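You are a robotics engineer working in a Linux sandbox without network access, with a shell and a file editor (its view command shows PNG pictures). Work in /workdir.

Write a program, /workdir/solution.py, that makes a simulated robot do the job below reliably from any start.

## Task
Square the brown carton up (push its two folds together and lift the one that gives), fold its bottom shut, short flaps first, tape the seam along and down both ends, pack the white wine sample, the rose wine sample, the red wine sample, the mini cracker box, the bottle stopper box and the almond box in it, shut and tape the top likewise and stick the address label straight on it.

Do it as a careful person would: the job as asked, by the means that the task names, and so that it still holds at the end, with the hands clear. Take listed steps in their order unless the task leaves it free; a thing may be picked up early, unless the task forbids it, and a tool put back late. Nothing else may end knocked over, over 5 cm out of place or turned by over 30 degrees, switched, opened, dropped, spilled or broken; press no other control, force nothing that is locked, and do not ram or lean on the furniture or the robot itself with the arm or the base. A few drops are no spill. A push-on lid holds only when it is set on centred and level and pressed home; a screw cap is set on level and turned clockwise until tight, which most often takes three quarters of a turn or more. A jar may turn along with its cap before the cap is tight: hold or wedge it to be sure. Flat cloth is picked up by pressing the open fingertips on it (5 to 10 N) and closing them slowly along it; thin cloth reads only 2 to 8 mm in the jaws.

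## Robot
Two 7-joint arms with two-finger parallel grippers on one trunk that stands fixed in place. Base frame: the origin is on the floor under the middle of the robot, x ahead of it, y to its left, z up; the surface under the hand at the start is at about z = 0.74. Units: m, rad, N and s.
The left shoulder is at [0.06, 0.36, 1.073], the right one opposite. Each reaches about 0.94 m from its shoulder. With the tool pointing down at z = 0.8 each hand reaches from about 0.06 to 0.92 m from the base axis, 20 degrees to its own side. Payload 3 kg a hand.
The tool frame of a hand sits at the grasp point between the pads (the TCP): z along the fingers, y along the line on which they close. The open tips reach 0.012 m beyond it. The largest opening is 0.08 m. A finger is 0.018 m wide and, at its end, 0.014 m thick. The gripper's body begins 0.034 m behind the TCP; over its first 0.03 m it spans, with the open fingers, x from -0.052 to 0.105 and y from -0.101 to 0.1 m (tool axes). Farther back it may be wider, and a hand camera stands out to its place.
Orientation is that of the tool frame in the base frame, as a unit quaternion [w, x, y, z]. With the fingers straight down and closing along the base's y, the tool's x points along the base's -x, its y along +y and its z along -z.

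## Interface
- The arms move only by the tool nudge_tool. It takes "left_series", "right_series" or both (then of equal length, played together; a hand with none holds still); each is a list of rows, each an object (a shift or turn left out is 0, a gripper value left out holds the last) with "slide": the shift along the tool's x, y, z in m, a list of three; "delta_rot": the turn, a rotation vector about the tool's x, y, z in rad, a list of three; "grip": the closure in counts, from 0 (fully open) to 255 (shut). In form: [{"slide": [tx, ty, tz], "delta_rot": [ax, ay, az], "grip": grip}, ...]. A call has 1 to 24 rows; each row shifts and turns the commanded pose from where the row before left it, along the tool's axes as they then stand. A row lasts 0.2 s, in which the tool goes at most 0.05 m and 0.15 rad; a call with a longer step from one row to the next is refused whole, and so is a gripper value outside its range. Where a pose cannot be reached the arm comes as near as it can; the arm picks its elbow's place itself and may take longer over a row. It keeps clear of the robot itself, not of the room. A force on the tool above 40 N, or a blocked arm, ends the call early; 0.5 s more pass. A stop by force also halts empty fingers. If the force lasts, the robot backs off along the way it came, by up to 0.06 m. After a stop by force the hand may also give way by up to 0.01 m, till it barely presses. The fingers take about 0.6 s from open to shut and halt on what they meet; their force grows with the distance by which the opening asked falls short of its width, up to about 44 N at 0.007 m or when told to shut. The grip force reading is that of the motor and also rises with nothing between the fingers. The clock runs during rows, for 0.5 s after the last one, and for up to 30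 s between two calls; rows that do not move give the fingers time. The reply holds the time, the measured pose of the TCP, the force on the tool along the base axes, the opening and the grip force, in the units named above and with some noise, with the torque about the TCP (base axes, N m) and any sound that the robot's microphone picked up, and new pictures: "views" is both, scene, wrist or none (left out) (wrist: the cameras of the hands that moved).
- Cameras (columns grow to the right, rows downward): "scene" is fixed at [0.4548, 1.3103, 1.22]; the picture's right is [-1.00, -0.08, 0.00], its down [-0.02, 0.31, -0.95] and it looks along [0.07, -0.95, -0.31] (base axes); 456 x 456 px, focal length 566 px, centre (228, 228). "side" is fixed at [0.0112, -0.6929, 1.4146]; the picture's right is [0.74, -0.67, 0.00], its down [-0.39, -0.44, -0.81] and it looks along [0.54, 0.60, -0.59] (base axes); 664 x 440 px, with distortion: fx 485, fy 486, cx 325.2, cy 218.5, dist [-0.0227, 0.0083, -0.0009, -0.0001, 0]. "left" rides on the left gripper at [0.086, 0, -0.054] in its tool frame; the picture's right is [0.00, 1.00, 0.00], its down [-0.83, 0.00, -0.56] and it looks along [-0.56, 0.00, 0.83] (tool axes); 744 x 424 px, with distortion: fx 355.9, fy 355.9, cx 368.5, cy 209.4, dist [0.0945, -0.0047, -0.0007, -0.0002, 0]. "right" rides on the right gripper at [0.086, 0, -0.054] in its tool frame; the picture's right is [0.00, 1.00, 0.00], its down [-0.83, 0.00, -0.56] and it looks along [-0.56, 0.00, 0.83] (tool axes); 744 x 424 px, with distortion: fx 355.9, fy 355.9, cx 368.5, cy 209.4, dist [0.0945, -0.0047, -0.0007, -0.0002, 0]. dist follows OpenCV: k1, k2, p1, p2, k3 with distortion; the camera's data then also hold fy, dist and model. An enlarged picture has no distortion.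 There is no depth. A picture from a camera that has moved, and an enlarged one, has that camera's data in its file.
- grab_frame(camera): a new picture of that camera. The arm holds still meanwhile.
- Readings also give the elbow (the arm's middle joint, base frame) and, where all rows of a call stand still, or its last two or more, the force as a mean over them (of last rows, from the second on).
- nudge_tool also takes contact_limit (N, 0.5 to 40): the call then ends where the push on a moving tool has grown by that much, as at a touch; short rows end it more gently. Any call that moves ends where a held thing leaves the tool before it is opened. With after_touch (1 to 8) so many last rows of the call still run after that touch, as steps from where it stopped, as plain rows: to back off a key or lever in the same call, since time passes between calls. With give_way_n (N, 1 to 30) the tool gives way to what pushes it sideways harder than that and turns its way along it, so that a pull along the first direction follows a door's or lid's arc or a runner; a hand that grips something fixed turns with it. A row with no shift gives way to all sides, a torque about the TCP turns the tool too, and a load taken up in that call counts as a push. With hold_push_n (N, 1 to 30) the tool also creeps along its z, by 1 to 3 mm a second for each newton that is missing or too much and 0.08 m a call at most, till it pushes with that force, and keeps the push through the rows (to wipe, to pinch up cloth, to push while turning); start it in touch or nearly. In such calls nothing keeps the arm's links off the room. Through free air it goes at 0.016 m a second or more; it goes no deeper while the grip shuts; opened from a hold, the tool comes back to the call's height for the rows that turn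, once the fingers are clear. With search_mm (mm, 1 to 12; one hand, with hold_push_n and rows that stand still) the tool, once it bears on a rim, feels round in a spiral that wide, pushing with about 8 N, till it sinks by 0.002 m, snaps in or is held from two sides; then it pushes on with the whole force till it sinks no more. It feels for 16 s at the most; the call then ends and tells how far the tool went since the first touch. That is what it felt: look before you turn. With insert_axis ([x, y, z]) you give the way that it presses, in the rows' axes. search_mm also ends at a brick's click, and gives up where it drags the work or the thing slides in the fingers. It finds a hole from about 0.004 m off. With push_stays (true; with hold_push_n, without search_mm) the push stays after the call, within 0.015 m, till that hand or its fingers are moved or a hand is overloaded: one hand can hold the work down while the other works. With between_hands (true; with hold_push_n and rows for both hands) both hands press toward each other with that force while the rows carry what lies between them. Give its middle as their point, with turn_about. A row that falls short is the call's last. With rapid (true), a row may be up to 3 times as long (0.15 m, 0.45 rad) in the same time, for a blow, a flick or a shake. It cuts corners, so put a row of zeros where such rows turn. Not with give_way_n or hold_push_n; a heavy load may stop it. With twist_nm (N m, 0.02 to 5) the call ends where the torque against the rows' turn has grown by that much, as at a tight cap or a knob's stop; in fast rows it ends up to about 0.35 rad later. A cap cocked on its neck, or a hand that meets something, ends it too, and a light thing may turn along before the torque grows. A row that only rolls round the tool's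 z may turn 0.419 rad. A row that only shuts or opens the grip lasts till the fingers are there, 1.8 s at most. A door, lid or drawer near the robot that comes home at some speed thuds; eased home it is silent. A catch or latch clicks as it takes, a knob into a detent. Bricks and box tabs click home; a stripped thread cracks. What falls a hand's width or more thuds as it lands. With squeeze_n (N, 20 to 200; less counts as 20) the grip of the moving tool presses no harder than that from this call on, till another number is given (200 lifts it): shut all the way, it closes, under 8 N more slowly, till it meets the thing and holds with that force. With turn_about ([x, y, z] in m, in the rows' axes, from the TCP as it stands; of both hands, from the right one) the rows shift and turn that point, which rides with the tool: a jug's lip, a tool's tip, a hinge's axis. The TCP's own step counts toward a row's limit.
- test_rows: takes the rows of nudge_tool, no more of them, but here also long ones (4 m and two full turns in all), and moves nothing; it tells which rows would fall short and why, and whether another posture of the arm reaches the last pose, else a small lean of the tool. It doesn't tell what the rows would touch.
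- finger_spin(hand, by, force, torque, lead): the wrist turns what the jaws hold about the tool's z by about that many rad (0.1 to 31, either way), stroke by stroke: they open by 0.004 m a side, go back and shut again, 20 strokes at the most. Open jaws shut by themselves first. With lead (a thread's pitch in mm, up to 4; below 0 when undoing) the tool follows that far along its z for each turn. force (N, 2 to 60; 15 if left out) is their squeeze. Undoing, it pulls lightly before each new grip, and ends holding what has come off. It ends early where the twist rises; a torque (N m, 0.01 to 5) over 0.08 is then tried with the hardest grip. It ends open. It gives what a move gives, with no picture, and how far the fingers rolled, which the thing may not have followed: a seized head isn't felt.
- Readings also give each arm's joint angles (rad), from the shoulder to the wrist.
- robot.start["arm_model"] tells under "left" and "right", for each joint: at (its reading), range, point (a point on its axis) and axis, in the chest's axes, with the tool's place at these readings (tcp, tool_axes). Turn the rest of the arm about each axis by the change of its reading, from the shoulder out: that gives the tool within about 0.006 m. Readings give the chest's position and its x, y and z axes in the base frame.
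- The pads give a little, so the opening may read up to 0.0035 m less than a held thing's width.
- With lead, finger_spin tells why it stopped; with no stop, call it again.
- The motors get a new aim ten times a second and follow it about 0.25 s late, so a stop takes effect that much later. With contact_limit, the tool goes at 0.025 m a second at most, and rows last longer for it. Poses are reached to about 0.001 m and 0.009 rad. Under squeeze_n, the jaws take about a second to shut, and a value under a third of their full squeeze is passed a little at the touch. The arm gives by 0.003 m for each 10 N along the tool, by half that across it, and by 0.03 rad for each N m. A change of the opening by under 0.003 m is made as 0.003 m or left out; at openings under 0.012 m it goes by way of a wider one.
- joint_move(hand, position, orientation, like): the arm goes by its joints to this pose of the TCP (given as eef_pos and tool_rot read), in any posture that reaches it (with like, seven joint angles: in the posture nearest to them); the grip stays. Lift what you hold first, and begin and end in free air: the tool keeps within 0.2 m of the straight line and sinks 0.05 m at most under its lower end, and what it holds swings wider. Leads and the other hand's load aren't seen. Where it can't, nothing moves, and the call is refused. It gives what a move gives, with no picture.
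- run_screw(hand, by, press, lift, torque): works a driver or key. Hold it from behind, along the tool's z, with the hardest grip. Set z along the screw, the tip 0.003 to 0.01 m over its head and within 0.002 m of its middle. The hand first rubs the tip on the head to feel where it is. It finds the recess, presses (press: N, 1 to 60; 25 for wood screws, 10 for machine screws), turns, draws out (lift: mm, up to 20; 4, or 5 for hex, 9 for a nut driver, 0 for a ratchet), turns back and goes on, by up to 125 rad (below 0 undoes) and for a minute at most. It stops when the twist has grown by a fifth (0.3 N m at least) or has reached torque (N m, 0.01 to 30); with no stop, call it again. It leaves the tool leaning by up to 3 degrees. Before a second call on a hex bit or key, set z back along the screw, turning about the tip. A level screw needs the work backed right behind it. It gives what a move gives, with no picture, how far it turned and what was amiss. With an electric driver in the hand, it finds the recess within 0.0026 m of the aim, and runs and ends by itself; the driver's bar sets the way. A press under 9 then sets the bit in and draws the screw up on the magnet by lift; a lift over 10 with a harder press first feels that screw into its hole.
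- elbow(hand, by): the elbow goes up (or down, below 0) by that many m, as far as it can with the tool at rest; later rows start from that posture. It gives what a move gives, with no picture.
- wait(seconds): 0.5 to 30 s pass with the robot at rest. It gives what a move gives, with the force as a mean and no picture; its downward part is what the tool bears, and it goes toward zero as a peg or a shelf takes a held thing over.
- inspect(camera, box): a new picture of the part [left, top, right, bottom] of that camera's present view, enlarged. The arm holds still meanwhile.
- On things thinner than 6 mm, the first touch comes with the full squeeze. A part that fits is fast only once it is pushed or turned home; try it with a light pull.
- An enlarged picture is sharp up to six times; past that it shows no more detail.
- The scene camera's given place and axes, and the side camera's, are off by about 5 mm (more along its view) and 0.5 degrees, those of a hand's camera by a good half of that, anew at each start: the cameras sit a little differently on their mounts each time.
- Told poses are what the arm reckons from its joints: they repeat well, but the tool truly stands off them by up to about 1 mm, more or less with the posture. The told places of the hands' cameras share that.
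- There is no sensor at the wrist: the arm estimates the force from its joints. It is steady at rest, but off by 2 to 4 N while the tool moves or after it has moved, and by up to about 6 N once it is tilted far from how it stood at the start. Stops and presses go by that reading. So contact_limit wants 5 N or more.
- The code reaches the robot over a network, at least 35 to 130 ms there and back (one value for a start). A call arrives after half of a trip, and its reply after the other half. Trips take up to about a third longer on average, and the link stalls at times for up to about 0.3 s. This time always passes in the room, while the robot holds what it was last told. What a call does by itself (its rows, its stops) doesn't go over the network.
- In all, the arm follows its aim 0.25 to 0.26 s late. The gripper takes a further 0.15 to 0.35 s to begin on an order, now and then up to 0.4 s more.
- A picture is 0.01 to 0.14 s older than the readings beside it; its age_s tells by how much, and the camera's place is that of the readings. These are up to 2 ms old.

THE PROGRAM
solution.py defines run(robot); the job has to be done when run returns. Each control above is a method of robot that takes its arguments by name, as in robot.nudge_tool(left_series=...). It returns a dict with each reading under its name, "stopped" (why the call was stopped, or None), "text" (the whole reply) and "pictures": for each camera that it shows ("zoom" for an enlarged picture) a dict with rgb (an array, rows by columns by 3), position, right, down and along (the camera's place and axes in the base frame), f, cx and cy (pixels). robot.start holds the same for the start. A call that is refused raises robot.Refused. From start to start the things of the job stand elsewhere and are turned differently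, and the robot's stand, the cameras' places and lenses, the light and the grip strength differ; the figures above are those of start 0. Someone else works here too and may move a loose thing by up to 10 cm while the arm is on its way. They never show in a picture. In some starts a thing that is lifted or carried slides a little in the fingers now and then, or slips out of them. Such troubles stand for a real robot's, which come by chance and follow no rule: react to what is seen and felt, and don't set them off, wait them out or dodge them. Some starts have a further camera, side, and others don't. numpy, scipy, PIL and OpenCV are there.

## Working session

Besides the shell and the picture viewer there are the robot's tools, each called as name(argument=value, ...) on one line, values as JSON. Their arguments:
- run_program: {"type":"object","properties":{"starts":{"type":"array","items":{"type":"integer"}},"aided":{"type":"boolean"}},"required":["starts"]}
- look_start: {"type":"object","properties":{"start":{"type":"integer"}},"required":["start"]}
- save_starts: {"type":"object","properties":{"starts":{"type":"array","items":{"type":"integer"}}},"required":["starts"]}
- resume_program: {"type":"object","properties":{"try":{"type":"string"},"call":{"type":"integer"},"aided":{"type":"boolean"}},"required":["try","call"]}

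Start 0 reads:
clock: 0.0
left_eef_pos: [0.4691, 0.4263, 1.0196]
left_tool_rot: [0.0, 0.0, 1.0, 0.0]
left_contact_force: [0.0, 0.0, 0.0]
left_torque: [0.0, 0.0, 0.0]
left_grip_width: 0.0799
left_gripper_force: 0.0
left_joint angles: [-0.202, -0.339, 0.04, 2.573, 0.017, 0.908, -0.173]
left_elbow: [0.034, 0.3511, 1.3978]
right_eef_pos: [0.5394, -0.0294, 1.0165]
right_tool_rot: [0.0, 0.0, 1.0, 0.0]
right_contact_force: [0.0, 0.0, 0.0]
right_torque: [0.0, 0.0, 0.0]
right_grip_width: 0.0799
right_gripper_force: 0.1
right_joint angles: [0.515, 0.157, 0.093, 2.014, -0.017, 0.97, 0.616]
right_elbow: [0.17, -0.289, 1.3722]
chest position: [0.0001, -0.0003, 1.0729]
chest axes: [[1.0, -0.0001, 0.0], [0.0001, 1.0, 0.0], [0.0, 0.0, 1.0]]
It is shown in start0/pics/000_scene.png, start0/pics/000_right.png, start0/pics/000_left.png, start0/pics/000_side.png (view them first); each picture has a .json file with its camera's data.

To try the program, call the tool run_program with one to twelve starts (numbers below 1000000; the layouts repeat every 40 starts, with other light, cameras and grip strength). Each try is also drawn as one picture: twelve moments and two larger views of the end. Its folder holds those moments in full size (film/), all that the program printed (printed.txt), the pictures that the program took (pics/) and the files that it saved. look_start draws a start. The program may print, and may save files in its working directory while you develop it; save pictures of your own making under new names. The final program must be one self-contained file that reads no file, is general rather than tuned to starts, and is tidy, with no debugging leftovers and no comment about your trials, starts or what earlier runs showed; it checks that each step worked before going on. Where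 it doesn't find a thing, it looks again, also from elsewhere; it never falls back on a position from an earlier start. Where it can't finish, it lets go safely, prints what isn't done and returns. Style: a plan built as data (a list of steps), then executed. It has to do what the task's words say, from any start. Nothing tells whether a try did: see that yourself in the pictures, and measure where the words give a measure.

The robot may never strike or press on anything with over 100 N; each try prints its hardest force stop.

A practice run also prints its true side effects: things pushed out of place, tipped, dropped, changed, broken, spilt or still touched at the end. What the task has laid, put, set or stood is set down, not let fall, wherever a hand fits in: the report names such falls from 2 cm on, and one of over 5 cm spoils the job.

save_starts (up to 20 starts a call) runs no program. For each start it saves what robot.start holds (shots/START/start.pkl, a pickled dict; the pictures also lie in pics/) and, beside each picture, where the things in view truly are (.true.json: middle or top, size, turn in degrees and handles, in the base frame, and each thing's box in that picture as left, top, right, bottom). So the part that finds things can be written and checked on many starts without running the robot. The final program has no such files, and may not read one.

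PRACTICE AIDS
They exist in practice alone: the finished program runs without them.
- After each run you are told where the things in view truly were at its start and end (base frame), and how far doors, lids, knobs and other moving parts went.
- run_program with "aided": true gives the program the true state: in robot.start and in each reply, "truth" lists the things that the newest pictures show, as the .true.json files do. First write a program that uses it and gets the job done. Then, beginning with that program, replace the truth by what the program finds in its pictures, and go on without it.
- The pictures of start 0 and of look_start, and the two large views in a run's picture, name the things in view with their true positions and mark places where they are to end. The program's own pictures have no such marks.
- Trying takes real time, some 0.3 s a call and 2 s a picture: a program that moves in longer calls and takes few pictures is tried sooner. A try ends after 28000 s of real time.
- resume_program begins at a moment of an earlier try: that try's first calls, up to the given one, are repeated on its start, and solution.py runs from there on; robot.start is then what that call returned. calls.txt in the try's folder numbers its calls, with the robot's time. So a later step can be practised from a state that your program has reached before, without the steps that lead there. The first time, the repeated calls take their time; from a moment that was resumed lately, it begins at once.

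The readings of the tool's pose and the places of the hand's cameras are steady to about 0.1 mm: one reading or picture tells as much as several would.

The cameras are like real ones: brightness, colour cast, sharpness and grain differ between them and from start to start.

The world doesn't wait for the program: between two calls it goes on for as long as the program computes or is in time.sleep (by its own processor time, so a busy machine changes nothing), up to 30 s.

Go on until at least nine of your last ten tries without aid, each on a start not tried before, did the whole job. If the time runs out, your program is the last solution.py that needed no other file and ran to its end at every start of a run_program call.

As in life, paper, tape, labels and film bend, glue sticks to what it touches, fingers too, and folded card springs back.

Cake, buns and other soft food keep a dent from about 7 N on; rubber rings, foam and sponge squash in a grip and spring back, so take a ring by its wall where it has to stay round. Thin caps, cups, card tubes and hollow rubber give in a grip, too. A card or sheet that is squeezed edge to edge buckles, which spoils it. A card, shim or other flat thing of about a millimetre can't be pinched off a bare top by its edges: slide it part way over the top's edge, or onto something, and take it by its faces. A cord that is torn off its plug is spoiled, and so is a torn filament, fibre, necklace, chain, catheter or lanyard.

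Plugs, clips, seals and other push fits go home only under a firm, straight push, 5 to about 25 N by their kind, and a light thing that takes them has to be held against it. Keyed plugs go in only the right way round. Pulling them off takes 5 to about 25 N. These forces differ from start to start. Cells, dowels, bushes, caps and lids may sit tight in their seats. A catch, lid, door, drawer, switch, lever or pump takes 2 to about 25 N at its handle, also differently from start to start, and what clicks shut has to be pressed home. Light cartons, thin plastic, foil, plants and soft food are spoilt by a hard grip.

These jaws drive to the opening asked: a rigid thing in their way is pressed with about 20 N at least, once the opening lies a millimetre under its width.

```bash
cd /workdir; ls -laR . | head -50; cat start0/pics/*.json; nproc; free -g; python3 --version
```

```text
.:
total 16
drwxr-xr-x  4 agent agent 4096 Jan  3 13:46 .
drwxr-xr-x 22 root  root  4096 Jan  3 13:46 ..
drwxr-xr-x  2 agent agent 4096 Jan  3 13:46 pics
drwxr-xr-x  3 agent agent 4096 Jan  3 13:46 start0

./pics:
total 8
drwxr-xr-x 2 agent agent 4096 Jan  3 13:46 .
drwxr-xr-x 4 agent agent 4096 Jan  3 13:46 ..

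./start0:
total 12
drwxr-xr-x 3 agent agent 4096 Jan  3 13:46 .
drwxr-xr-x 4 agent agent 4096 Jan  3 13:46 ..
drwxr-xr-x 2 agent agent 4096 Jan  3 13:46 pics

./start0/pics:
total 1484
drwxr-xr-x 2 agent agent   4096 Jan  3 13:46 .
drwxr-xr-x 3 agent agent   4096 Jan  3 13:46 ..
-rw-r--r-- 1 agent agent    272 Jan  1  1970 000_left.json
-rw-r--r-- 1 agent agent 350972 Jan  1  1970 000_left.png
-rw-r--r-- 1 agent agent    277 Jan  1  1970 000_right.json
-rw-r--r-- 1 agent agent 416096 Jan  1  1970 000_right.png
-rw-r--r-- 1 agent agent    195 Jan  1  1970 000_scene.json
-rw-r--r-- 1 agent agent 335968 Jan  1  1970 000_scene.png
-rw-r--r-- 1 agent agent    279 Jan  1  1970 000_side.json
-rw-r--r-- 1 agent agent 383637 Jan  1  1970 000_side.png
{"position": [0.3823, 0.4268, 1.0739], "right": [-0.0, 1.0, -0.0003], "down": [0.8271, 0.0001, 0.562], "along": [0.562, -0.0002, -0.8271], "f": 355.9, "cx": 368.5, "cy": 209.4, "fy": 355.9, "dist": [0.0945, -0.0047, -0.0007, -0.0002, 0], "model": "radial", "age_s": 0.024}{"position": [0.4528, -0.0292, 1.0712], "right": [0.0007, 1.0, -0.0001], "down": [0.8267, -0.0005, 0.5628], "along": [0.5628, -0.0005, -0.8267], "f": 355.9, "cx": 368.5, "cy": 209.4, "fy": 355.9, "dist": [0.0945, -0.0047, -0.0007, -0.0002, 0], "model": "radial", "age_s": 0.04}{"position": [0.4548, 1.3103, 1.22], "right": [-0.997, -0.0771, 0.0], "down": [-0.024, 0.3108, -0.9502], "along": [0.0733, -0.9473, -0.3117], "f": 565.6, "cx": 228.0, "cy": 228.0, "age_s": 0.027}{"position": [0.0112, -0.6929, 1.4146], "right": [0.7408, -0.6718, 0.0], "down": [-0.3946, -0.4351, -0.8093], "along": [0.5437, 0.5995, -0.5874], "f": 485.0, "cx": 325.2, "cy": 218.5, "fy": 486.0, "dist": [-0.0227, 0.0083, -0.0009, -0.0001, 0], "model": "radial", "age_s": 0.042}2
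               total        used        free      shared  buff/cache   available
Mem:               3           0           3           0           0           3
Swap:              0           0           0
Python 3.13.15
```

View /workdir/start0/pics/000_scene.png

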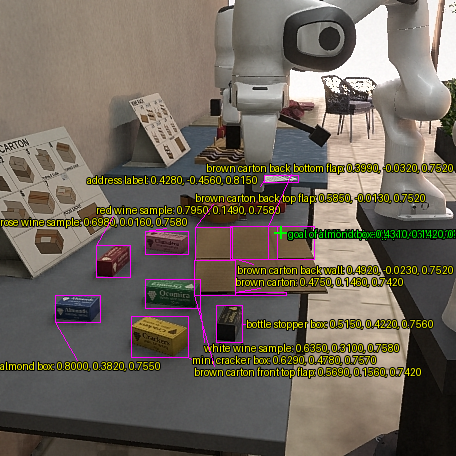

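View /workdir/start0/pics/000_right.png

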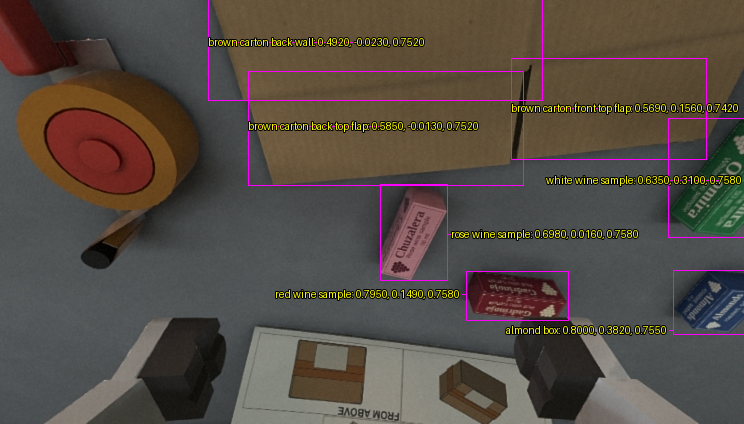

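View /workdir/start0/pics/000_left.png

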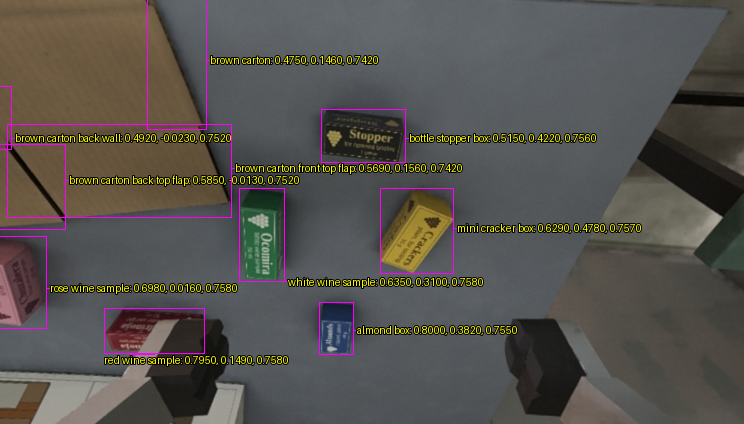

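View /workdir/start0/pics/000_side.png

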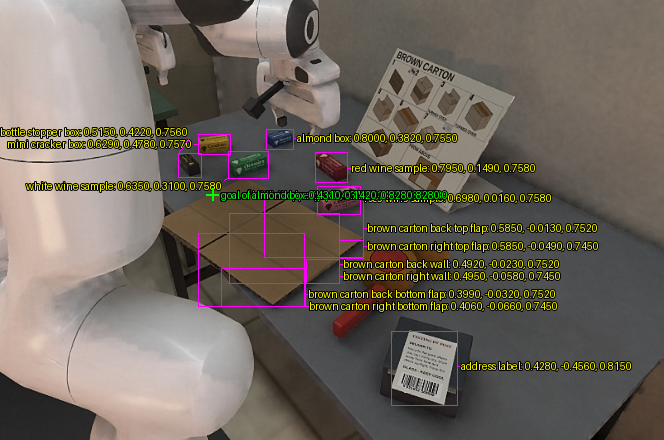

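save_starts(starts=[0,1,2,3,4,5,6,7,8,9,10,11,12,13,14,15,16,17,18,19])

```text
shots/0: start.pkl, pics/000_scene.true.json, pics/000_right.true.json, pics/000_left.true.json, pics/000_side.true.json
shots/1: start.pkl, pics/000_scene.true.json, pics/000_right.true.json, pics/000_left.true.json, pics/000_side.true.json
shots/2: start.pkl, pics/000_scene.true.json, pics/000_right.true.json, pics/000_left.true.json, pics/000_side.true.json
shots/3: start.pkl, pics/000_scene.true.json, pics/000_right.true.json, pics/000_left.true.json, pics/000_side.true.json
shots/4: start.pkl, pics/000_scene.true.json, pics/000_right.true.json, pics/000_left.true.json, pics/000_side.true.json
shots/5: start.pkl, pics/000_scene.true.json, pics/000_right.true.json, pics/000_left.true.json, pics/000_side.true.json
shots/6: start.pkl, pics/000_scene.true.json, pics/000_right.true.json, pics/000_left.true.json, pics/000_side.true.json
shots/7: start.pkl, pics/000_scene.true.json, pics/000_right.true.json, pics/000_left.true.json, pics/000_side.true.json
shots/8: start.pkl, pics/000_scene.true.json, pics/000_right.true.json, pics/000_left.true.json, pics/000_side.true.json
shots/9: start.pkl, pics/000_scene.true.json, pics/000_right.true.json, pics/000_left.true.json, pics/000_side.true.json
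shots/10: start.pkl, pics/000_scene.true.json, pics/000_right.true.json, pics/000_left.true.json, pics/000_side.true.json
shots/11: start.pkl, pics/000_scene.true.json, pics/000_right.true.json, pics/000_left.true.json, pics/000_side.true.json
shots/12: start.pkl, pics/000_scene.true.json, pics/000_right.true.json, pics/000_left.true.json, pics/000_side.true.json
shots/13: start.pkl, pics/000_scene.true.json, pics/000_right.true.json, pics/000_left.true.json, pics/000_side.true.json
shots/14: start.pkl, pics/000_scene.true.json, pics/000_right.true.json, pics/000_left.true.json, pics/000_side.true.json
shots/15: start.pkl, pics/000_scene.true.json, pics/000_right.true.json, pics/000_left.true.json, pics/000_side.true.json
shots/16: start.pkl, pics/000_scene.true.json, pics/000_right.true.json, pics/000_left.true.json, pics/000_side.true.json
shots/17: start.pkl, pics/000_scene.true.json, pics/000_right.true.json, pics/000_left.true.json, pics/000_side.true.json
shots/18: start.pkl, pics/000_scene.true.json, pics/000_right.true.json, pics/000_left.true.json, pics/000_side.true.json
shots/19: start.pkl, pics/000_scene.true.json, pics/000_right.true.json, pics/000_left.true.json, pics/000_side.true.json
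```

```bash
cd /workdir; ls -R shots | head -40; cat shots/0/pics/*.true.json; pip list 2>/dev/null
```

```text
shots:
0
1
10
11
12
13
14
15
16
17
18
19
2
3
4
5
6
7
8
9

shots/0:
pics
start.pkl

shots/0/pics:
000_left.json
000_left.png
000_left.true.json
000_right.json
000_right.png
000_right.true.json
000_scene.json
000_scene.png
000_scene.true.json
000_side.json
000_side.png
000_side.true.json

{"time_s": 0.0, "things": [{"name": "brown carton", "centre": [0.475, 0.146, 0.742], "size": [0.24, 0.101, 0.004], "yaw": -84.0, "tilt": 0, "foot_top_z": [0.74, 0.743], "box": [147, -3, 206, 129]}, {"name": "white wine sample", "centre": [0.635, 0.31, 0.758], "size": [0.1, 0.036, 0.036], "yaw": -8.0, "tilt": 0, "foot_top_z": [0.74, 0.776], "box": [239, 188, 284, 281]}, {"name": "brown carton inside", "top": [0.431, 0.142, 0.828], "size": [0.228, 0.158], "yaw": -84.0}, {"name": "rose wine sample", "centre": [0.698, 0.016, 0.758], "size": [0.1, 0.036, 0.036], "yaw": 163.0, "tilt": 0, "foot_top_z": [0.74, 0.776], "box": [-39, 236, 46, 328]}, {"name": "red wine sample", "centre": [0.795, 0.149, 0.758], "size": [0.1, 0.036, 0.036], "yaw": -98.0, "tilt": 0, "foot_top_z": [0.74, 0.776], "box": [104, 308, 204, 353]}, {"name": "mini cracker box", "centre": [0.629, 0.478, 0.757], "size": [0.085, 0.042, 0.034], "yaw": -26.0, "tilt": 0, "foot_top_z": [0.74, 0.774], "box": [380, 188, 453, 273]}, {"name": "bottle stopper box", "centre": [0.515, 0.422, 0.756], "size": [0.072, 0.032, 0.032], "yaw": 83.0, "tilt": 0, "foot_top_z": [0.74, 0.772], "box": [321, 109, 405, 162]}, {"name": "almond box", "centre": [0.8, 0.382, 0.755], "size": [0.068, 0.042, 0.03], "yaw": 174.0, "tilt": 0, "foot_top_z": [0.74, 0.77], "box": [319, 302, 353, 354]}, {"name": "address label", "centre": [0.428, -0.456, 0.815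], "size": [0.076, 0.114, 0.0], "yaw": -63.0, "tilt": 0, "foot_top_z": [0.814, 0.816]}, {"name": "brown carton back wall", "centre": [0.492, -0.023, 0.752], "moves": "turns", "axis": [-1.0, -0.1, 0.0], "pivot": [0.504, -0.142, 0.75], "now": 178.0, "shut_open": [90.0, 0.0], "box": [-39, 86, 11, 149]}, {"name": "brown carton back top flap", "centre": [0.585, -0.013, 0.752], "handles": [[0.62, -0.01, 0.752]], "moves": "turns", "axis": [-0.1, 1.0, 0.0], "pivot": [0.542, -0.018, 0.752], "now": 0.0, "shut_open": [90.0, 0.0], "box": [-37, 144, 65, 229]}, {"name": "brown carton right top flap", "centre": [0.585, -0.049, 0.745], "handles": [[0.62, -0.045, 0.745]], "moves": "turns", "axis": [0.1, -0.99, 0.03], "pivot": [0.542, -0.053, 0.745], "now": -0.0, "shut_open": [90.0, 0.0]}, {"name": "brown carton right wall", "centre": [0.495, -0.058, 0.745], "moves": "turns", "axis": [-1.0, -0.1, 0.0], "pivot": [0.487, 0.027, 0.743], "now": 2.0, "shut_open": [90.0, 0.0]}, {"name": "brown carton back bottom flap", "centre": [0.399, -0.032, 0.752], "handles": [[0.368, -0.074, 0.752]], "moves": "turns", "axis": [0.1, -1.0, 0.0], "pivot": [0.442, -0.028, 0.752], "now": 0.0, "shut_open": [90.0, 0.0]}, {"name": "brown carton right bottom flap", "centre": [0.406, -0.066, 0.745], "handles": [[0.369, -0.043, 0.744]], "moves": "turns", "axis": [-0.1, 0.99, -0.03], "pivot": [0.449, -0.062, 0.745], "now": -0.0, "shut_open": [90.0, 0.0]}, {"name": "brown carton front top flap", "centre": [0.569, 0.156, 0.742], "handles": [[0.603, 0.159, 0.742]], "moves": "turns", "axis": [0.1, -1.0, 0.0], "pivot": [0.526, 0.151, 0.742], "now": 0.0, "shut_open": [90.0, 0.0], "box": [7, 124, 231, 217]}]}{"time_s": 0.0, "things": [{"name": "brown carton", "centre": [0.475, 0.146, 0.742], "size": [0.24, 0.101, 0.004], "yaw":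 -84.0, "tilt": 0, "foot_top_z": [0.74, 0.743]}, {"name": "white wine sample", "centre": [0.635, 0.31, 0.758], "size": [0.1, 0.036, 0.036], "yaw": -8.0, "tilt": 0, "foot_top_z": [0.74, 0.776], "box": [668, 118, 774, 237]}, {"name": "brown carton inside", "top": [0.431, 0.142, 0.828], "size": [0.228, 0.158], "yaw": -84.0}, {"name": "rose wine sample", "centre": [0.698, 0.016, 0.758], "size": [0.1, 0.036, 0.036], "yaw": 163.0, "tilt": 0, "foot_top_z": [0.74, 0.776], "box": [380, 184, 447, 280]}, {"name": "red wine sample", "centre": [0.795, 0.149, 0.758], "size": [0.1, 0.036, 0.036], "yaw": -98.0, "tilt": 0, "foot_top_z": [0.74, 0.776], "box": [466, 271, 568, 320]}, {"name": "mini cracker box", "centre": [0.629, 0.478, 0.757], "size": [0.085, 0.042, 0.034], "yaw": -26.0, "tilt": 0, "foot_top_z": [0.74, 0.774]}, {"name": "bottle stopper box", "centre": [0.515, 0.422, 0.756], "size": [0.072, 0.032, 0.032], "yaw": 83.0, "tilt": 0, "foot_top_z": [0.74, 0.772]}, {"name": "almond box", "centre": [0.8, 0.382, 0.755], "size": [0.068, 0.042, 0.03], "yaw": 174.0, "tilt": 0, "foot_top_z": [0.74, 0.77], "box": [673, 270, 774, 334]}, {"name": "address label", "centre": [0.428, -0.456, 0.815], "size": [0.076, 0.114, 0.0], "yaw": -63.0, "tilt": 0, "foot_top_z": [0.814, 0.816]}, {"name": "brown carton back wall", "centre": [0.492, -0.023, 0.752], "moves": "turns", "axis": [-1.0, -0.1, 0.0], "pivot": [0.504, -0.142, 0.75], "now": 178.0, "shut_open": [90.0, 0.0], "box": [208, -12, 542, 100]}, {"name": "brown carton back top flap", "centre": [0.585, -0.013, 0.752], "handles": [[0.62, -0.01, 0.752]], "moves": "turns", "axis": [-0.1, 1.0, 0.0], "pivot": [0.542, -0.018, 0.752], "now": 0.0, "shut_open": [90.0, 0.0], "box": [248, 71, 523, 185]}, {"name": "brown carton right top flap", "centre": [0.585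, -0.049, 0.745], "handles": [[0.62, -0.045, 0.745]], "moves": "turns", "axis": [0.1, -0.99, 0.03], "pivot": [0.542, -0.053, 0.745], "now": -0.0, "shut_open": [90.0, 0.0]}, {"name": "brown carton right wall", "centre": [0.495, -0.058, 0.745], "moves": "turns", "axis": [-1.0, -0.1, 0.0], "pivot": [0.487, 0.027, 0.743], "now": 2.0, "shut_open": [90.0, 0.0]}, {"name": "brown carton back bottom flap", "centre": [0.399, -0.032, 0.752], "handles": [[0.368, -0.074, 0.752]], "moves": "turns", "axis": [0.1, -1.0, 0.0], "pivot": [0.442, -0.028, 0.752], "now": 0.0, "shut_open": [90.0, 0.0]}, {"name": "brown carton right bottom flap", "centre": [0.406, -0.066, 0.745], "handles": [[0.369, -0.043, 0.744]], "moves": "turns", "axis": [-0.1, 0.99, -0.03], "pivot": [0.449, -0.062, 0.745], "now": -0.0, "shut_open": [90.0, 0.0]}, {"name": "brown carton front top flap", "centre": [0.569, 0.156, 0.742], "handles": [[0.603, 0.159, 0.742]], "moves": "turns", "axis": [0.1, -1.0, 0.0], "pivot": [0.526, 0.151, 0.742], "now": 0.0, "shut_open": [90.0, 0.0], "box": [511, 58, 706, 159]}]}{"time_s": 0.0, "things": [{"name": "brown carton", "centre": [0.475, 0.146, 0.742], "size": [0.24, 0.101, 0.004], "yaw": -84.0, "tilt": 0, "foot_top_z": [0.74, 0.743], "box": [235, 292, 286, 295]}, {"name": "white wine sample", "centre": [0.635, 0.31, 0.758], "size": [0.1, 0.036, 0.036], "yaw": -8.0, "tilt": 0, "foot_top_z": [0.74, 0.776], "box": [145, 279, 200, 308]}, {"name": "brown carton inside", "top": [0.431, 0.142, 0.828], "size": [0.228, 0.158], "yaw": -84.0}, {"name": "rose wine sample", "centre": [0.698, 0.016, 0.758], "size": [0.1, 0.036, 0.036], "yaw": 163.0, "tilt": 0, "foot_top_z": [0.74, 0.776], "box": [145, 231, 188, 254]}, {"name": "red wine sample", "centre": [0.795, 0.149, 0.758], "size": [0.1, 0.036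, 0.036], "yaw": -98.0, "tilt": 0, "foot_top_z": [0.74, 0.776], "box": [96, 245, 130, 277]}, {"name": "mini cracker box", "centre": [0.629, 0.478, 0.757], "size": [0.085, 0.042, 0.034], "yaw": -26.0, "tilt": 0, "foot_top_z": [0.74, 0.774], "box": [131, 316, 188, 357]}, {"name": "bottle stopper box", "centre": [0.515, 0.422, 0.756], "size": [0.072, 0.032, 0.032], "yaw": 83.0, "tilt": 0, "foot_top_z": [0.74, 0.772], "box": [216, 305, 242, 342]}, {"name": "almond box", "centre": [0.8, 0.382, 0.755], "size": [0.068, 0.042, 0.03], "yaw": 174.0, "tilt": 0, "foot_top_z": [0.74, 0.77], "box": [55, 295, 100, 322]}, {"name": "address label", "centre": [0.428, -0.456, 0.815], "size": [0.076, 0.114, 0.0], "yaw": -63.0, "tilt": 0, "foot_top_z": [0.814, 0.816], "box": [264, 175, 298, 182]}, {"name": "brown carton back wall", "centre": [0.492, -0.023, 0.752], "moves": "turns", "axis": [-1.0, -0.1, 0.0], "pivot": [0.504, -0.142, 0.75], "now": 178.0, "shut_open": [90.0, 0.0], "box": [230, 226, 277, 259]}, {"name": "brown carton back top flap", "centre": [0.585, -0.013, 0.752], "handles": [[0.62, -0.01, 0.752]], "moves": "turns", "axis": [-0.1, 1.0, 0.0], "pivot": [0.542, -0.018, 0.752], "now": 0.0, "shut_open": [90.0, 0.0], "box": [195, 227, 232, 260]}, {"name": "brown carton right top flap", "centre": [0.585, -0.049, 0.745], "handles": [[0.62, -0.045, 0.745]], "moves": "turns", "axis": [0.1, -0.99, 0.03], "pivot": [0.542, -0.053, 0.745], "now": -0.0, "shut_open": [90.0, 0.0]}, {"name": "brown carton right wall", "centre": [0.495, -0.058, 0.745], "moves": "turns", "axis": [-1.0, -0.1, 0.0], "pivot": [0.487, 0.027, 0.743], "now": 2.0, "shut_open": [90.0, 0.0]}, {"name": "brown carton back bottom flap", "centre": [0.399, -0.032, 0.752], "handles": [[0.368, -0.074, 0.752]], "moves": "turns",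 "axis": [0.1, -1.0, 0.0], "pivot": [0.442, -0.028, 0.752], "now": 0.0, "shut_open": [90.0, 0.0], "box": [268, 226, 314, 259]}, {"name": "brown carton right bottom flap", "centre": [0.406, -0.066, 0.745], "handles": [[0.369, -0.043, 0.744]], "moves": "turns", "axis": [-0.1, 0.99, -0.03], "pivot": [0.449, -0.062, 0.745], "now": -0.0, "shut_open": [90.0, 0.0]}, {"name": "brown carton front top flap", "centre": [0.569, 0.156, 0.742], "handles": [[0.603, 0.159, 0.742]], "moves": "turns", "axis": [0.1, -1.0, 0.0], "pivot": [0.526, 0.151, 0.742], "now": 0.0, "shut_open": [90.0, 0.0], "box": [194, 260, 235, 295]}]}{"time_s": 0.0, "things": [{"name": "brown carton", "centre": [0.475, 0.146, 0.742], "size": [0.24, 0.101, 0.004], "yaw": -84.0, "tilt": 0, "foot_top_z": [0.74, 0.743]}, {"name": "white wine sample", "centre": [0.635, 0.31, 0.758], "size": [0.1, 0.036, 0.036], "yaw": -8.0, "tilt": 0, "foot_top_z": [0.74, 0.776], "box": [228, 151, 268, 178]}, {"name": "brown carton inside", "top": [0.431, 0.142, 0.828], "size": [0.228, 0.158], "yaw": -84.0}, {"name": "rose wine sample", "centre": [0.698, 0.016, 0.758], "size": [0.1, 0.036, 0.036], "yaw": 163.0, "tilt": 0, "foot_top_z": [0.74, 0.776], "box": [317, 186, 360, 214]}, {"name": "red wine sample", "centre": [0.795, 0.149, 0.758], "size": [0.1, 0.036, 0.036], "yaw": -98.0, "tilt": 0, "foot_top_z": [0.74, 0.776], "box": [315, 152, 347, 182]}, {"name": "mini cracker box", "centre": [0.629, 0.478, 0.757], "size": [0.085, 0.042, 0.034], "yaw": -26.0, "tilt": 0, "foot_top_z": [0.74, 0.774], "box": [198, 134, 230, 154]}, {"name": "bottle stopper box", "centre": [0.515, 0.422, 0.756], "size": [0.072, 0.032, 0.032], "yaw": 83.0, "tilt": 0, "foot_top_z": [0.74, 0.772], "box": [178, 153, 201, 177]}, {"name": "almond box", "centre": [0.8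, 0.382, 0.755], "size": [0.068, 0.042, 0.03], "yaw": 174.0, "tilt": 0, "foot_top_z": [0.74, 0.77], "box": [266, 129, 293, 149]}, {"name": "address label", "centre": [0.428, -0.456, 0.815], "size": [0.076, 0.114, 0.0], "yaw": -63.0, "tilt": 0, "foot_top_z": [0.814, 0.816], "box": [391, 331, 457, 405]}, {"name": "brown carton back wall", "centre": [0.492, -0.023, 0.752], "moves": "turns", "axis": [-1.0, -0.1, 0.0], "pivot": [0.504, -0.142, 0.75], "now": 178.0, "shut_open": [90.0, 0.0], "box": [229, 213, 339, 283]}, {"name": "brown carton back top flap", "centre": [0.585, -0.013, 0.752], "handles": [[0.62, -0.01, 0.752]], "moves": "turns", "axis": [-0.1, 1.0, 0.0], "pivot": [0.542, -0.018, 0.752], "now": 0.0, "shut_open": [90.0, 0.0], "box": [264, 198, 363, 257]}, {"name": "brown carton right top flap", "centre": [0.585, -0.049, 0.745], "handles": [[0.62, -0.045, 0.745]], "moves": "turns", "axis": [0.1, -0.99, 0.03], "pivot": [0.542, -0.053, 0.745], "now": -0.0, "shut_open": [90.0, 0.0], "box": [339, 240, 363, 258]}, {"name": "brown carton right wall", "centre": [0.495, -0.058, 0.745], "moves": "turns", "axis": [-1.0, -0.1, 0.0], "pivot": [0.487, 0.027, 0.743], "now": 2.0, "shut_open": [90.0, 0.0], "box": [306, 259, 339, 283]}, {"name": "brown carton back bottom flap", "centre": [0.399, -0.032, 0.752], "handles": [[0.368, -0.074, 0.752]], "moves": "turns", "axis": [0.1, -1.0, 0.0], "pivot": [0.442, -0.028, 0.752], "now": 0.0, "shut_open": [90.0, 0.0], "box": [198, 233, 304, 306]}, {"name": "brown carton right bottom flap", "centre": [0.406, -0.066, 0.745], "handles": [[0.369, -0.043, 0.744]], "moves": "turns", "axis": [-0.1, 0.99, -0.03], "pivot": [0.449, -0.062, 0.745], "now": -0.0, "shut_open": [90.0, 0.0], "box": [221, 268, 305, 306]}, {"name": "brown carton front top flap",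 "centre": [0.569, 0.156, 0.742], "handles": [[0.603, 0.159, 0.742]], "moves": "turns", "axis": [0.1, -1.0, 0.0], "pivot": [0.526, 0.151, 0.742], "now": 0.0, "shut_open": [90.0, 0.0]}]}
```

save_starts(starts=[20,21,22,23,24,25,26,27,28,29])

```text
shots/20: start.pkl, pics/000_scene.true.json, pics/000_right.true.json, pics/000_left.true.json, pics/000_side.true.json
shots/21: start.pkl, pics/000_scene.true.json, pics/000_right.true.json, pics/000_left.true.json, pics/000_side.true.json
shots/22: start.pkl, pics/000_scene.true.json, pics/000_right.true.json, pics/000_left.true.json, pics/000_side.true.json
shots/23: start.pkl, pics/000_scene.true.json, pics/000_right.true.json, pics/000_left.true.json, pics/000_side.true.json
shots/24: start.pkl, pics/000_scene.true.json, pics/000_right.true.json, pics/000_left.true.json, pics/000_side.true.json
shots/25: start.pkl, pics/000_scene.true.json, pics/000_right.true.json, pics/000_left.true.json, pics/000_side.true.json
shots/26: start.pkl, pics/000_scene.true.json, pics/000_right.true.json, pics/000_left.true.json, pics/000_side.true.json
shots/27: start.pkl, pics/000_scene.true.json, pics/000_right.true.json, pics/000_left.true.json, pics/000_side.true.json
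shots/28: start.pkl, pics/000_scene.true.json, pics/000_right.true.json, pics/000_left.true.json, pics/000_side.true.json
shots/29: start.pkl, pics/000_scene.true.json, pics/000_right.true.json, pics/000_left.true.json, pics/000_side.true.json
```

```bash
cd /workdir; python3 -c "
import pickle, numpy as np
s=pickle.load(open('shots/0/start.pkl','rb'))
for k,v in s.items():
    if k=='pictures':
        for c,p in v.items(): print(c,{a:(b.shape if a=='rgb' else b) for a,b in p.items()})
    else: print(k,repr(v))
"; python3 -c "
import numpy, scipy, cv2, PIL; print(numpy.__version__, scipy.__version__, cv2.__version__, PIL.__version__)"; python3 -c "import mujoco" ; python3 -c "import matplotlib"; which gcc g++ cc
```

```text
stopped None
text 'clock: 0.0\nleft_eef_pos: [0.4691, 0.4263, 1.0196]\nleft_tool_rot: [0.0, 0.0, 1.0, 0.0]\nleft_contact_force: [0.0, 0.0, 0.0]\nleft_torque: [0.0, 0.0, 0.0]\nleft_grip_width: 0.0799\nleft_gripper_force: 0.0\nleft_joint angles: [-0.202, -0.339, 0.04, 2.573, 0.017, 0.908, -0.173]\nleft_elbow: [0.034, 0.3511, 1.3978]\nright_eef_pos: [0.5394, -0.0294, 1.0165]\nright_tool_rot: [0.0, 0.0, 1.0, 0.0]\nright_contact_force: [0.0, 0.0, 0.0]\nright_torque: [0.0, 0.0, 0.0]\nright_grip_width: 0.0799\nright_gripper_force: 0.1\nright_joint angles: [0.515, 0.157, 0.093, 2.014, -0.017, 0.97, 0.616]\nright_elbow: [0.17, -0.289, 1.3722]\nchest position: [0.0001, -0.0003, 1.0729]\nchest axes: [[1.0, -0.0001, 0.0], [0.0001, 1.0, 0.0], [0.0, 0.0, 1.0]]'
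clock 0.0
left_eef_pos [0.4691, 0.4263, 1.0196]
left_tool_rot [0.0, 0.0, 1.0, 0.0]
left_contact_force [0.0, 0.0, 0.0]
left_torque [0.0, 0.0, 0.0]
left_grip_width 0.0799
left_gripper_force 0.0
left_joint angles [-0.202, -0.339, 0.04, 2.573, 0.017, 0.908, -0.173]
left_elbow [0.034, 0.3511, 1.3978]
right_eef_pos [0.5394, -0.0294, 1.0165]
right_tool_rot [0.0, 0.0, 1.0, 0.0]
right_contact_force [0.0, 0.0, 0.0]
right_torque [0.0, 0.0, 0.0]
right_grip_width 0.0799
right_gripper_force 0.1
right_joint angles [0.515, 0.157, 0.093, 2.014, -0.017, 0.97, 0.616]
right_elbow [0.17, -0.289, 1.3722]
chest position [0.0001, -0.0003, 1.0729]
chest axes [[1.0, -0.0001, 0.0], [0.0001, 1.0, 0.0], [0.0, 0.0, 1.0]]
scene {'position': array([0.4548, 1.3103, 1.22  ]), 'right': array([-0.997 , -0.0771,  0.    ]), 'down': array([-0.024 ,  0.3108, -0.9502]), 'along': array([ 0.0733, -0.9473, -0.3117]), 'f': 565.6, 'cx': 228.0, 'cy': 228.0, 'age_s': 0.027, 'rgb': (456, 456, 3)}
right {'position': array([ 0.4528, -0.0292,  1.0712]), 'right': array([ 7.e-04,  1.e+00, -1.e-04]), 'down': array([ 8.267e-01, -5.000e-04,  5.628e-01]), 'along': array([ 5.628e-01, -5.000e-04, -8.267e-01]), 'f': 355.9, 'cx': 368.5, 'cy': 209.4, 'fy': 355.9, 'dist': array([ 0.0945, -0.0047, -0.0007, -0.0002,  0.    ]), 'model': 'radial', 'age_s': 0.04, 'rgb': (424, 744, 3)}
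left {'position': array([0.3823, 0.4268, 1.0739]), 'right': array([-0.e+00,  1.e+00, -3.e-04]), 'down': array([8.271e-01, 1.000e-04, 5.620e-01]), 'along': array([ 5.620e-01, -2.000e-04, -8.271e-01]), 'f': 355.9, 'cx': 368.5, 'cy': 209.4, 'fy': 355.9, 'dist': array([ 0.0945, -0.0047, -0.0007, -0.0002,  0.    ]), 'model': 'radial', 'age_s': 0.024, 'rgb': (424, 744, 3)}
side {'position': array([ 0.0112, -0.6929,  1.4146]), 'right': array([ 0.7408, -0.6718,  0.    ]), 'down': array([-0.3946, -0.4351, -0.8093]), 'along': array([ 0.5437,  0.5995, -0.5874]), 'f': 485.0, 'cx': 325.2, 'cy': 218.5, 'fy': 486.0, 'dist': array([-0.0227,  0.0083, -0.0009, -0.0001,  0.    ]), 'model': 'radial', 'age_s': 0.042, 'rgb': (440, 664, 3)}
arm_model {'left': {'at': [-0.20176, -0.33772, 0.04067, 2.57296, 0.01693, 0.90687, -0.17366], 'range': [[-2.86234, 2.86234], [-1.72788, 1.72788], [-2.86234, 2.86234], [0.10472, 3.03687], [-2.86234, 2.86234], [-0.57596, 3.12414], [-3.64774, 2.07694]], 'point': [[0.06, 0.36, 0.0], [0.06, 0.36, 0.0], [-0.0426, 0.339, 0.2981], [0.0343, 0.3513, 0.3255], [0.3823, 0.411, 0.1536], [0.3823, 0.411, 0.1536], [0.4689, 0.4262, 0.0465]], 'axis': [[0.0, 0.0, -1.0], [-0.2003, 0.9797, 0.0], [0.3247, 0.0664, -0.9435], [-0.1626, 0.9866, 0.0135], [-0.7753, -0.1362, 0.6167], [-0.1729, 0.9849, 0.0001], [0.0007, 0.0, 1.0]], 'slides': [False, False, False, False, False, False, False], 'tcp': [0.4689, 0.4262, -0.0535], 'tool_axes': [[-1.0, -0.0001, 0.0007], [-0.0001, 1.0, 0.0], [-0.0007, 0.0, -1.0]]}, 'right': {'at': [0.51522, 0.15743, 0.0918, 2.01394, -0.01728, 0.97075, 0.61628], 'range': [[-2.86234, 2.86234], [-1.72788, 1.72788], [-2.86234, 2.86234], [0.10472, 3.03687], [-2.86234, 2.86234], [-0.57596, 3.12414], [-3.64774, 2.07694]], 'point': [[0.06, -0.36, 0.0], [0.06, -0.36, 0.0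], [0.1031, -0.3356, 0.3121], [0.17, -0.289, 0.2992], [0.4676, -0.0802, 0.1505], [0.4676, -0.0802, 0.1505], [0.5394, -0.0294, 0.0435]], 'axis': [[0.0, 0.0, 1.0], [-0.4927, 0.8702, 0.0], [0.1365, 0.0773, 0.9876], [-0.5695, 0.8219, 0.0144], [0.6738, 0.4768, -0.5645], [-0.5776, 0.8163, 0.0001], [0.0001, 0.0002, -1.0]], 'slides': [False, False, False, False, False, False, False], 'tcp': [0.5394, -0.0293, -0.0565], 'tool_axes': [[-1.0, 0.0005, -0.0001], [0.0005, 1.0, 0.0002], [0.0001, 0.0002, -1.0]]}}
2.3.5 1.16.1 4.12.0 12.3.0Traceback (most recent call last):
  File "<string>", line 1, in <module>
    import matplotlib
ModuleNotFoundError: No module named 'matplotlib'
which: no gcc in (/usr/local/sbin:/usr/local/bin:/usr/sbin:/usr/bin:/sbin:/bin)
which: no g++ in (/usr/local/sbin:/usr/local/bin:/usr/sbin:/usr/bin:/sbin:/bin)
which: no cc in (/usr/local/sbin:/usr/local/bin:/usr/sbin:/usr/bin:/sbin:/bin)
```

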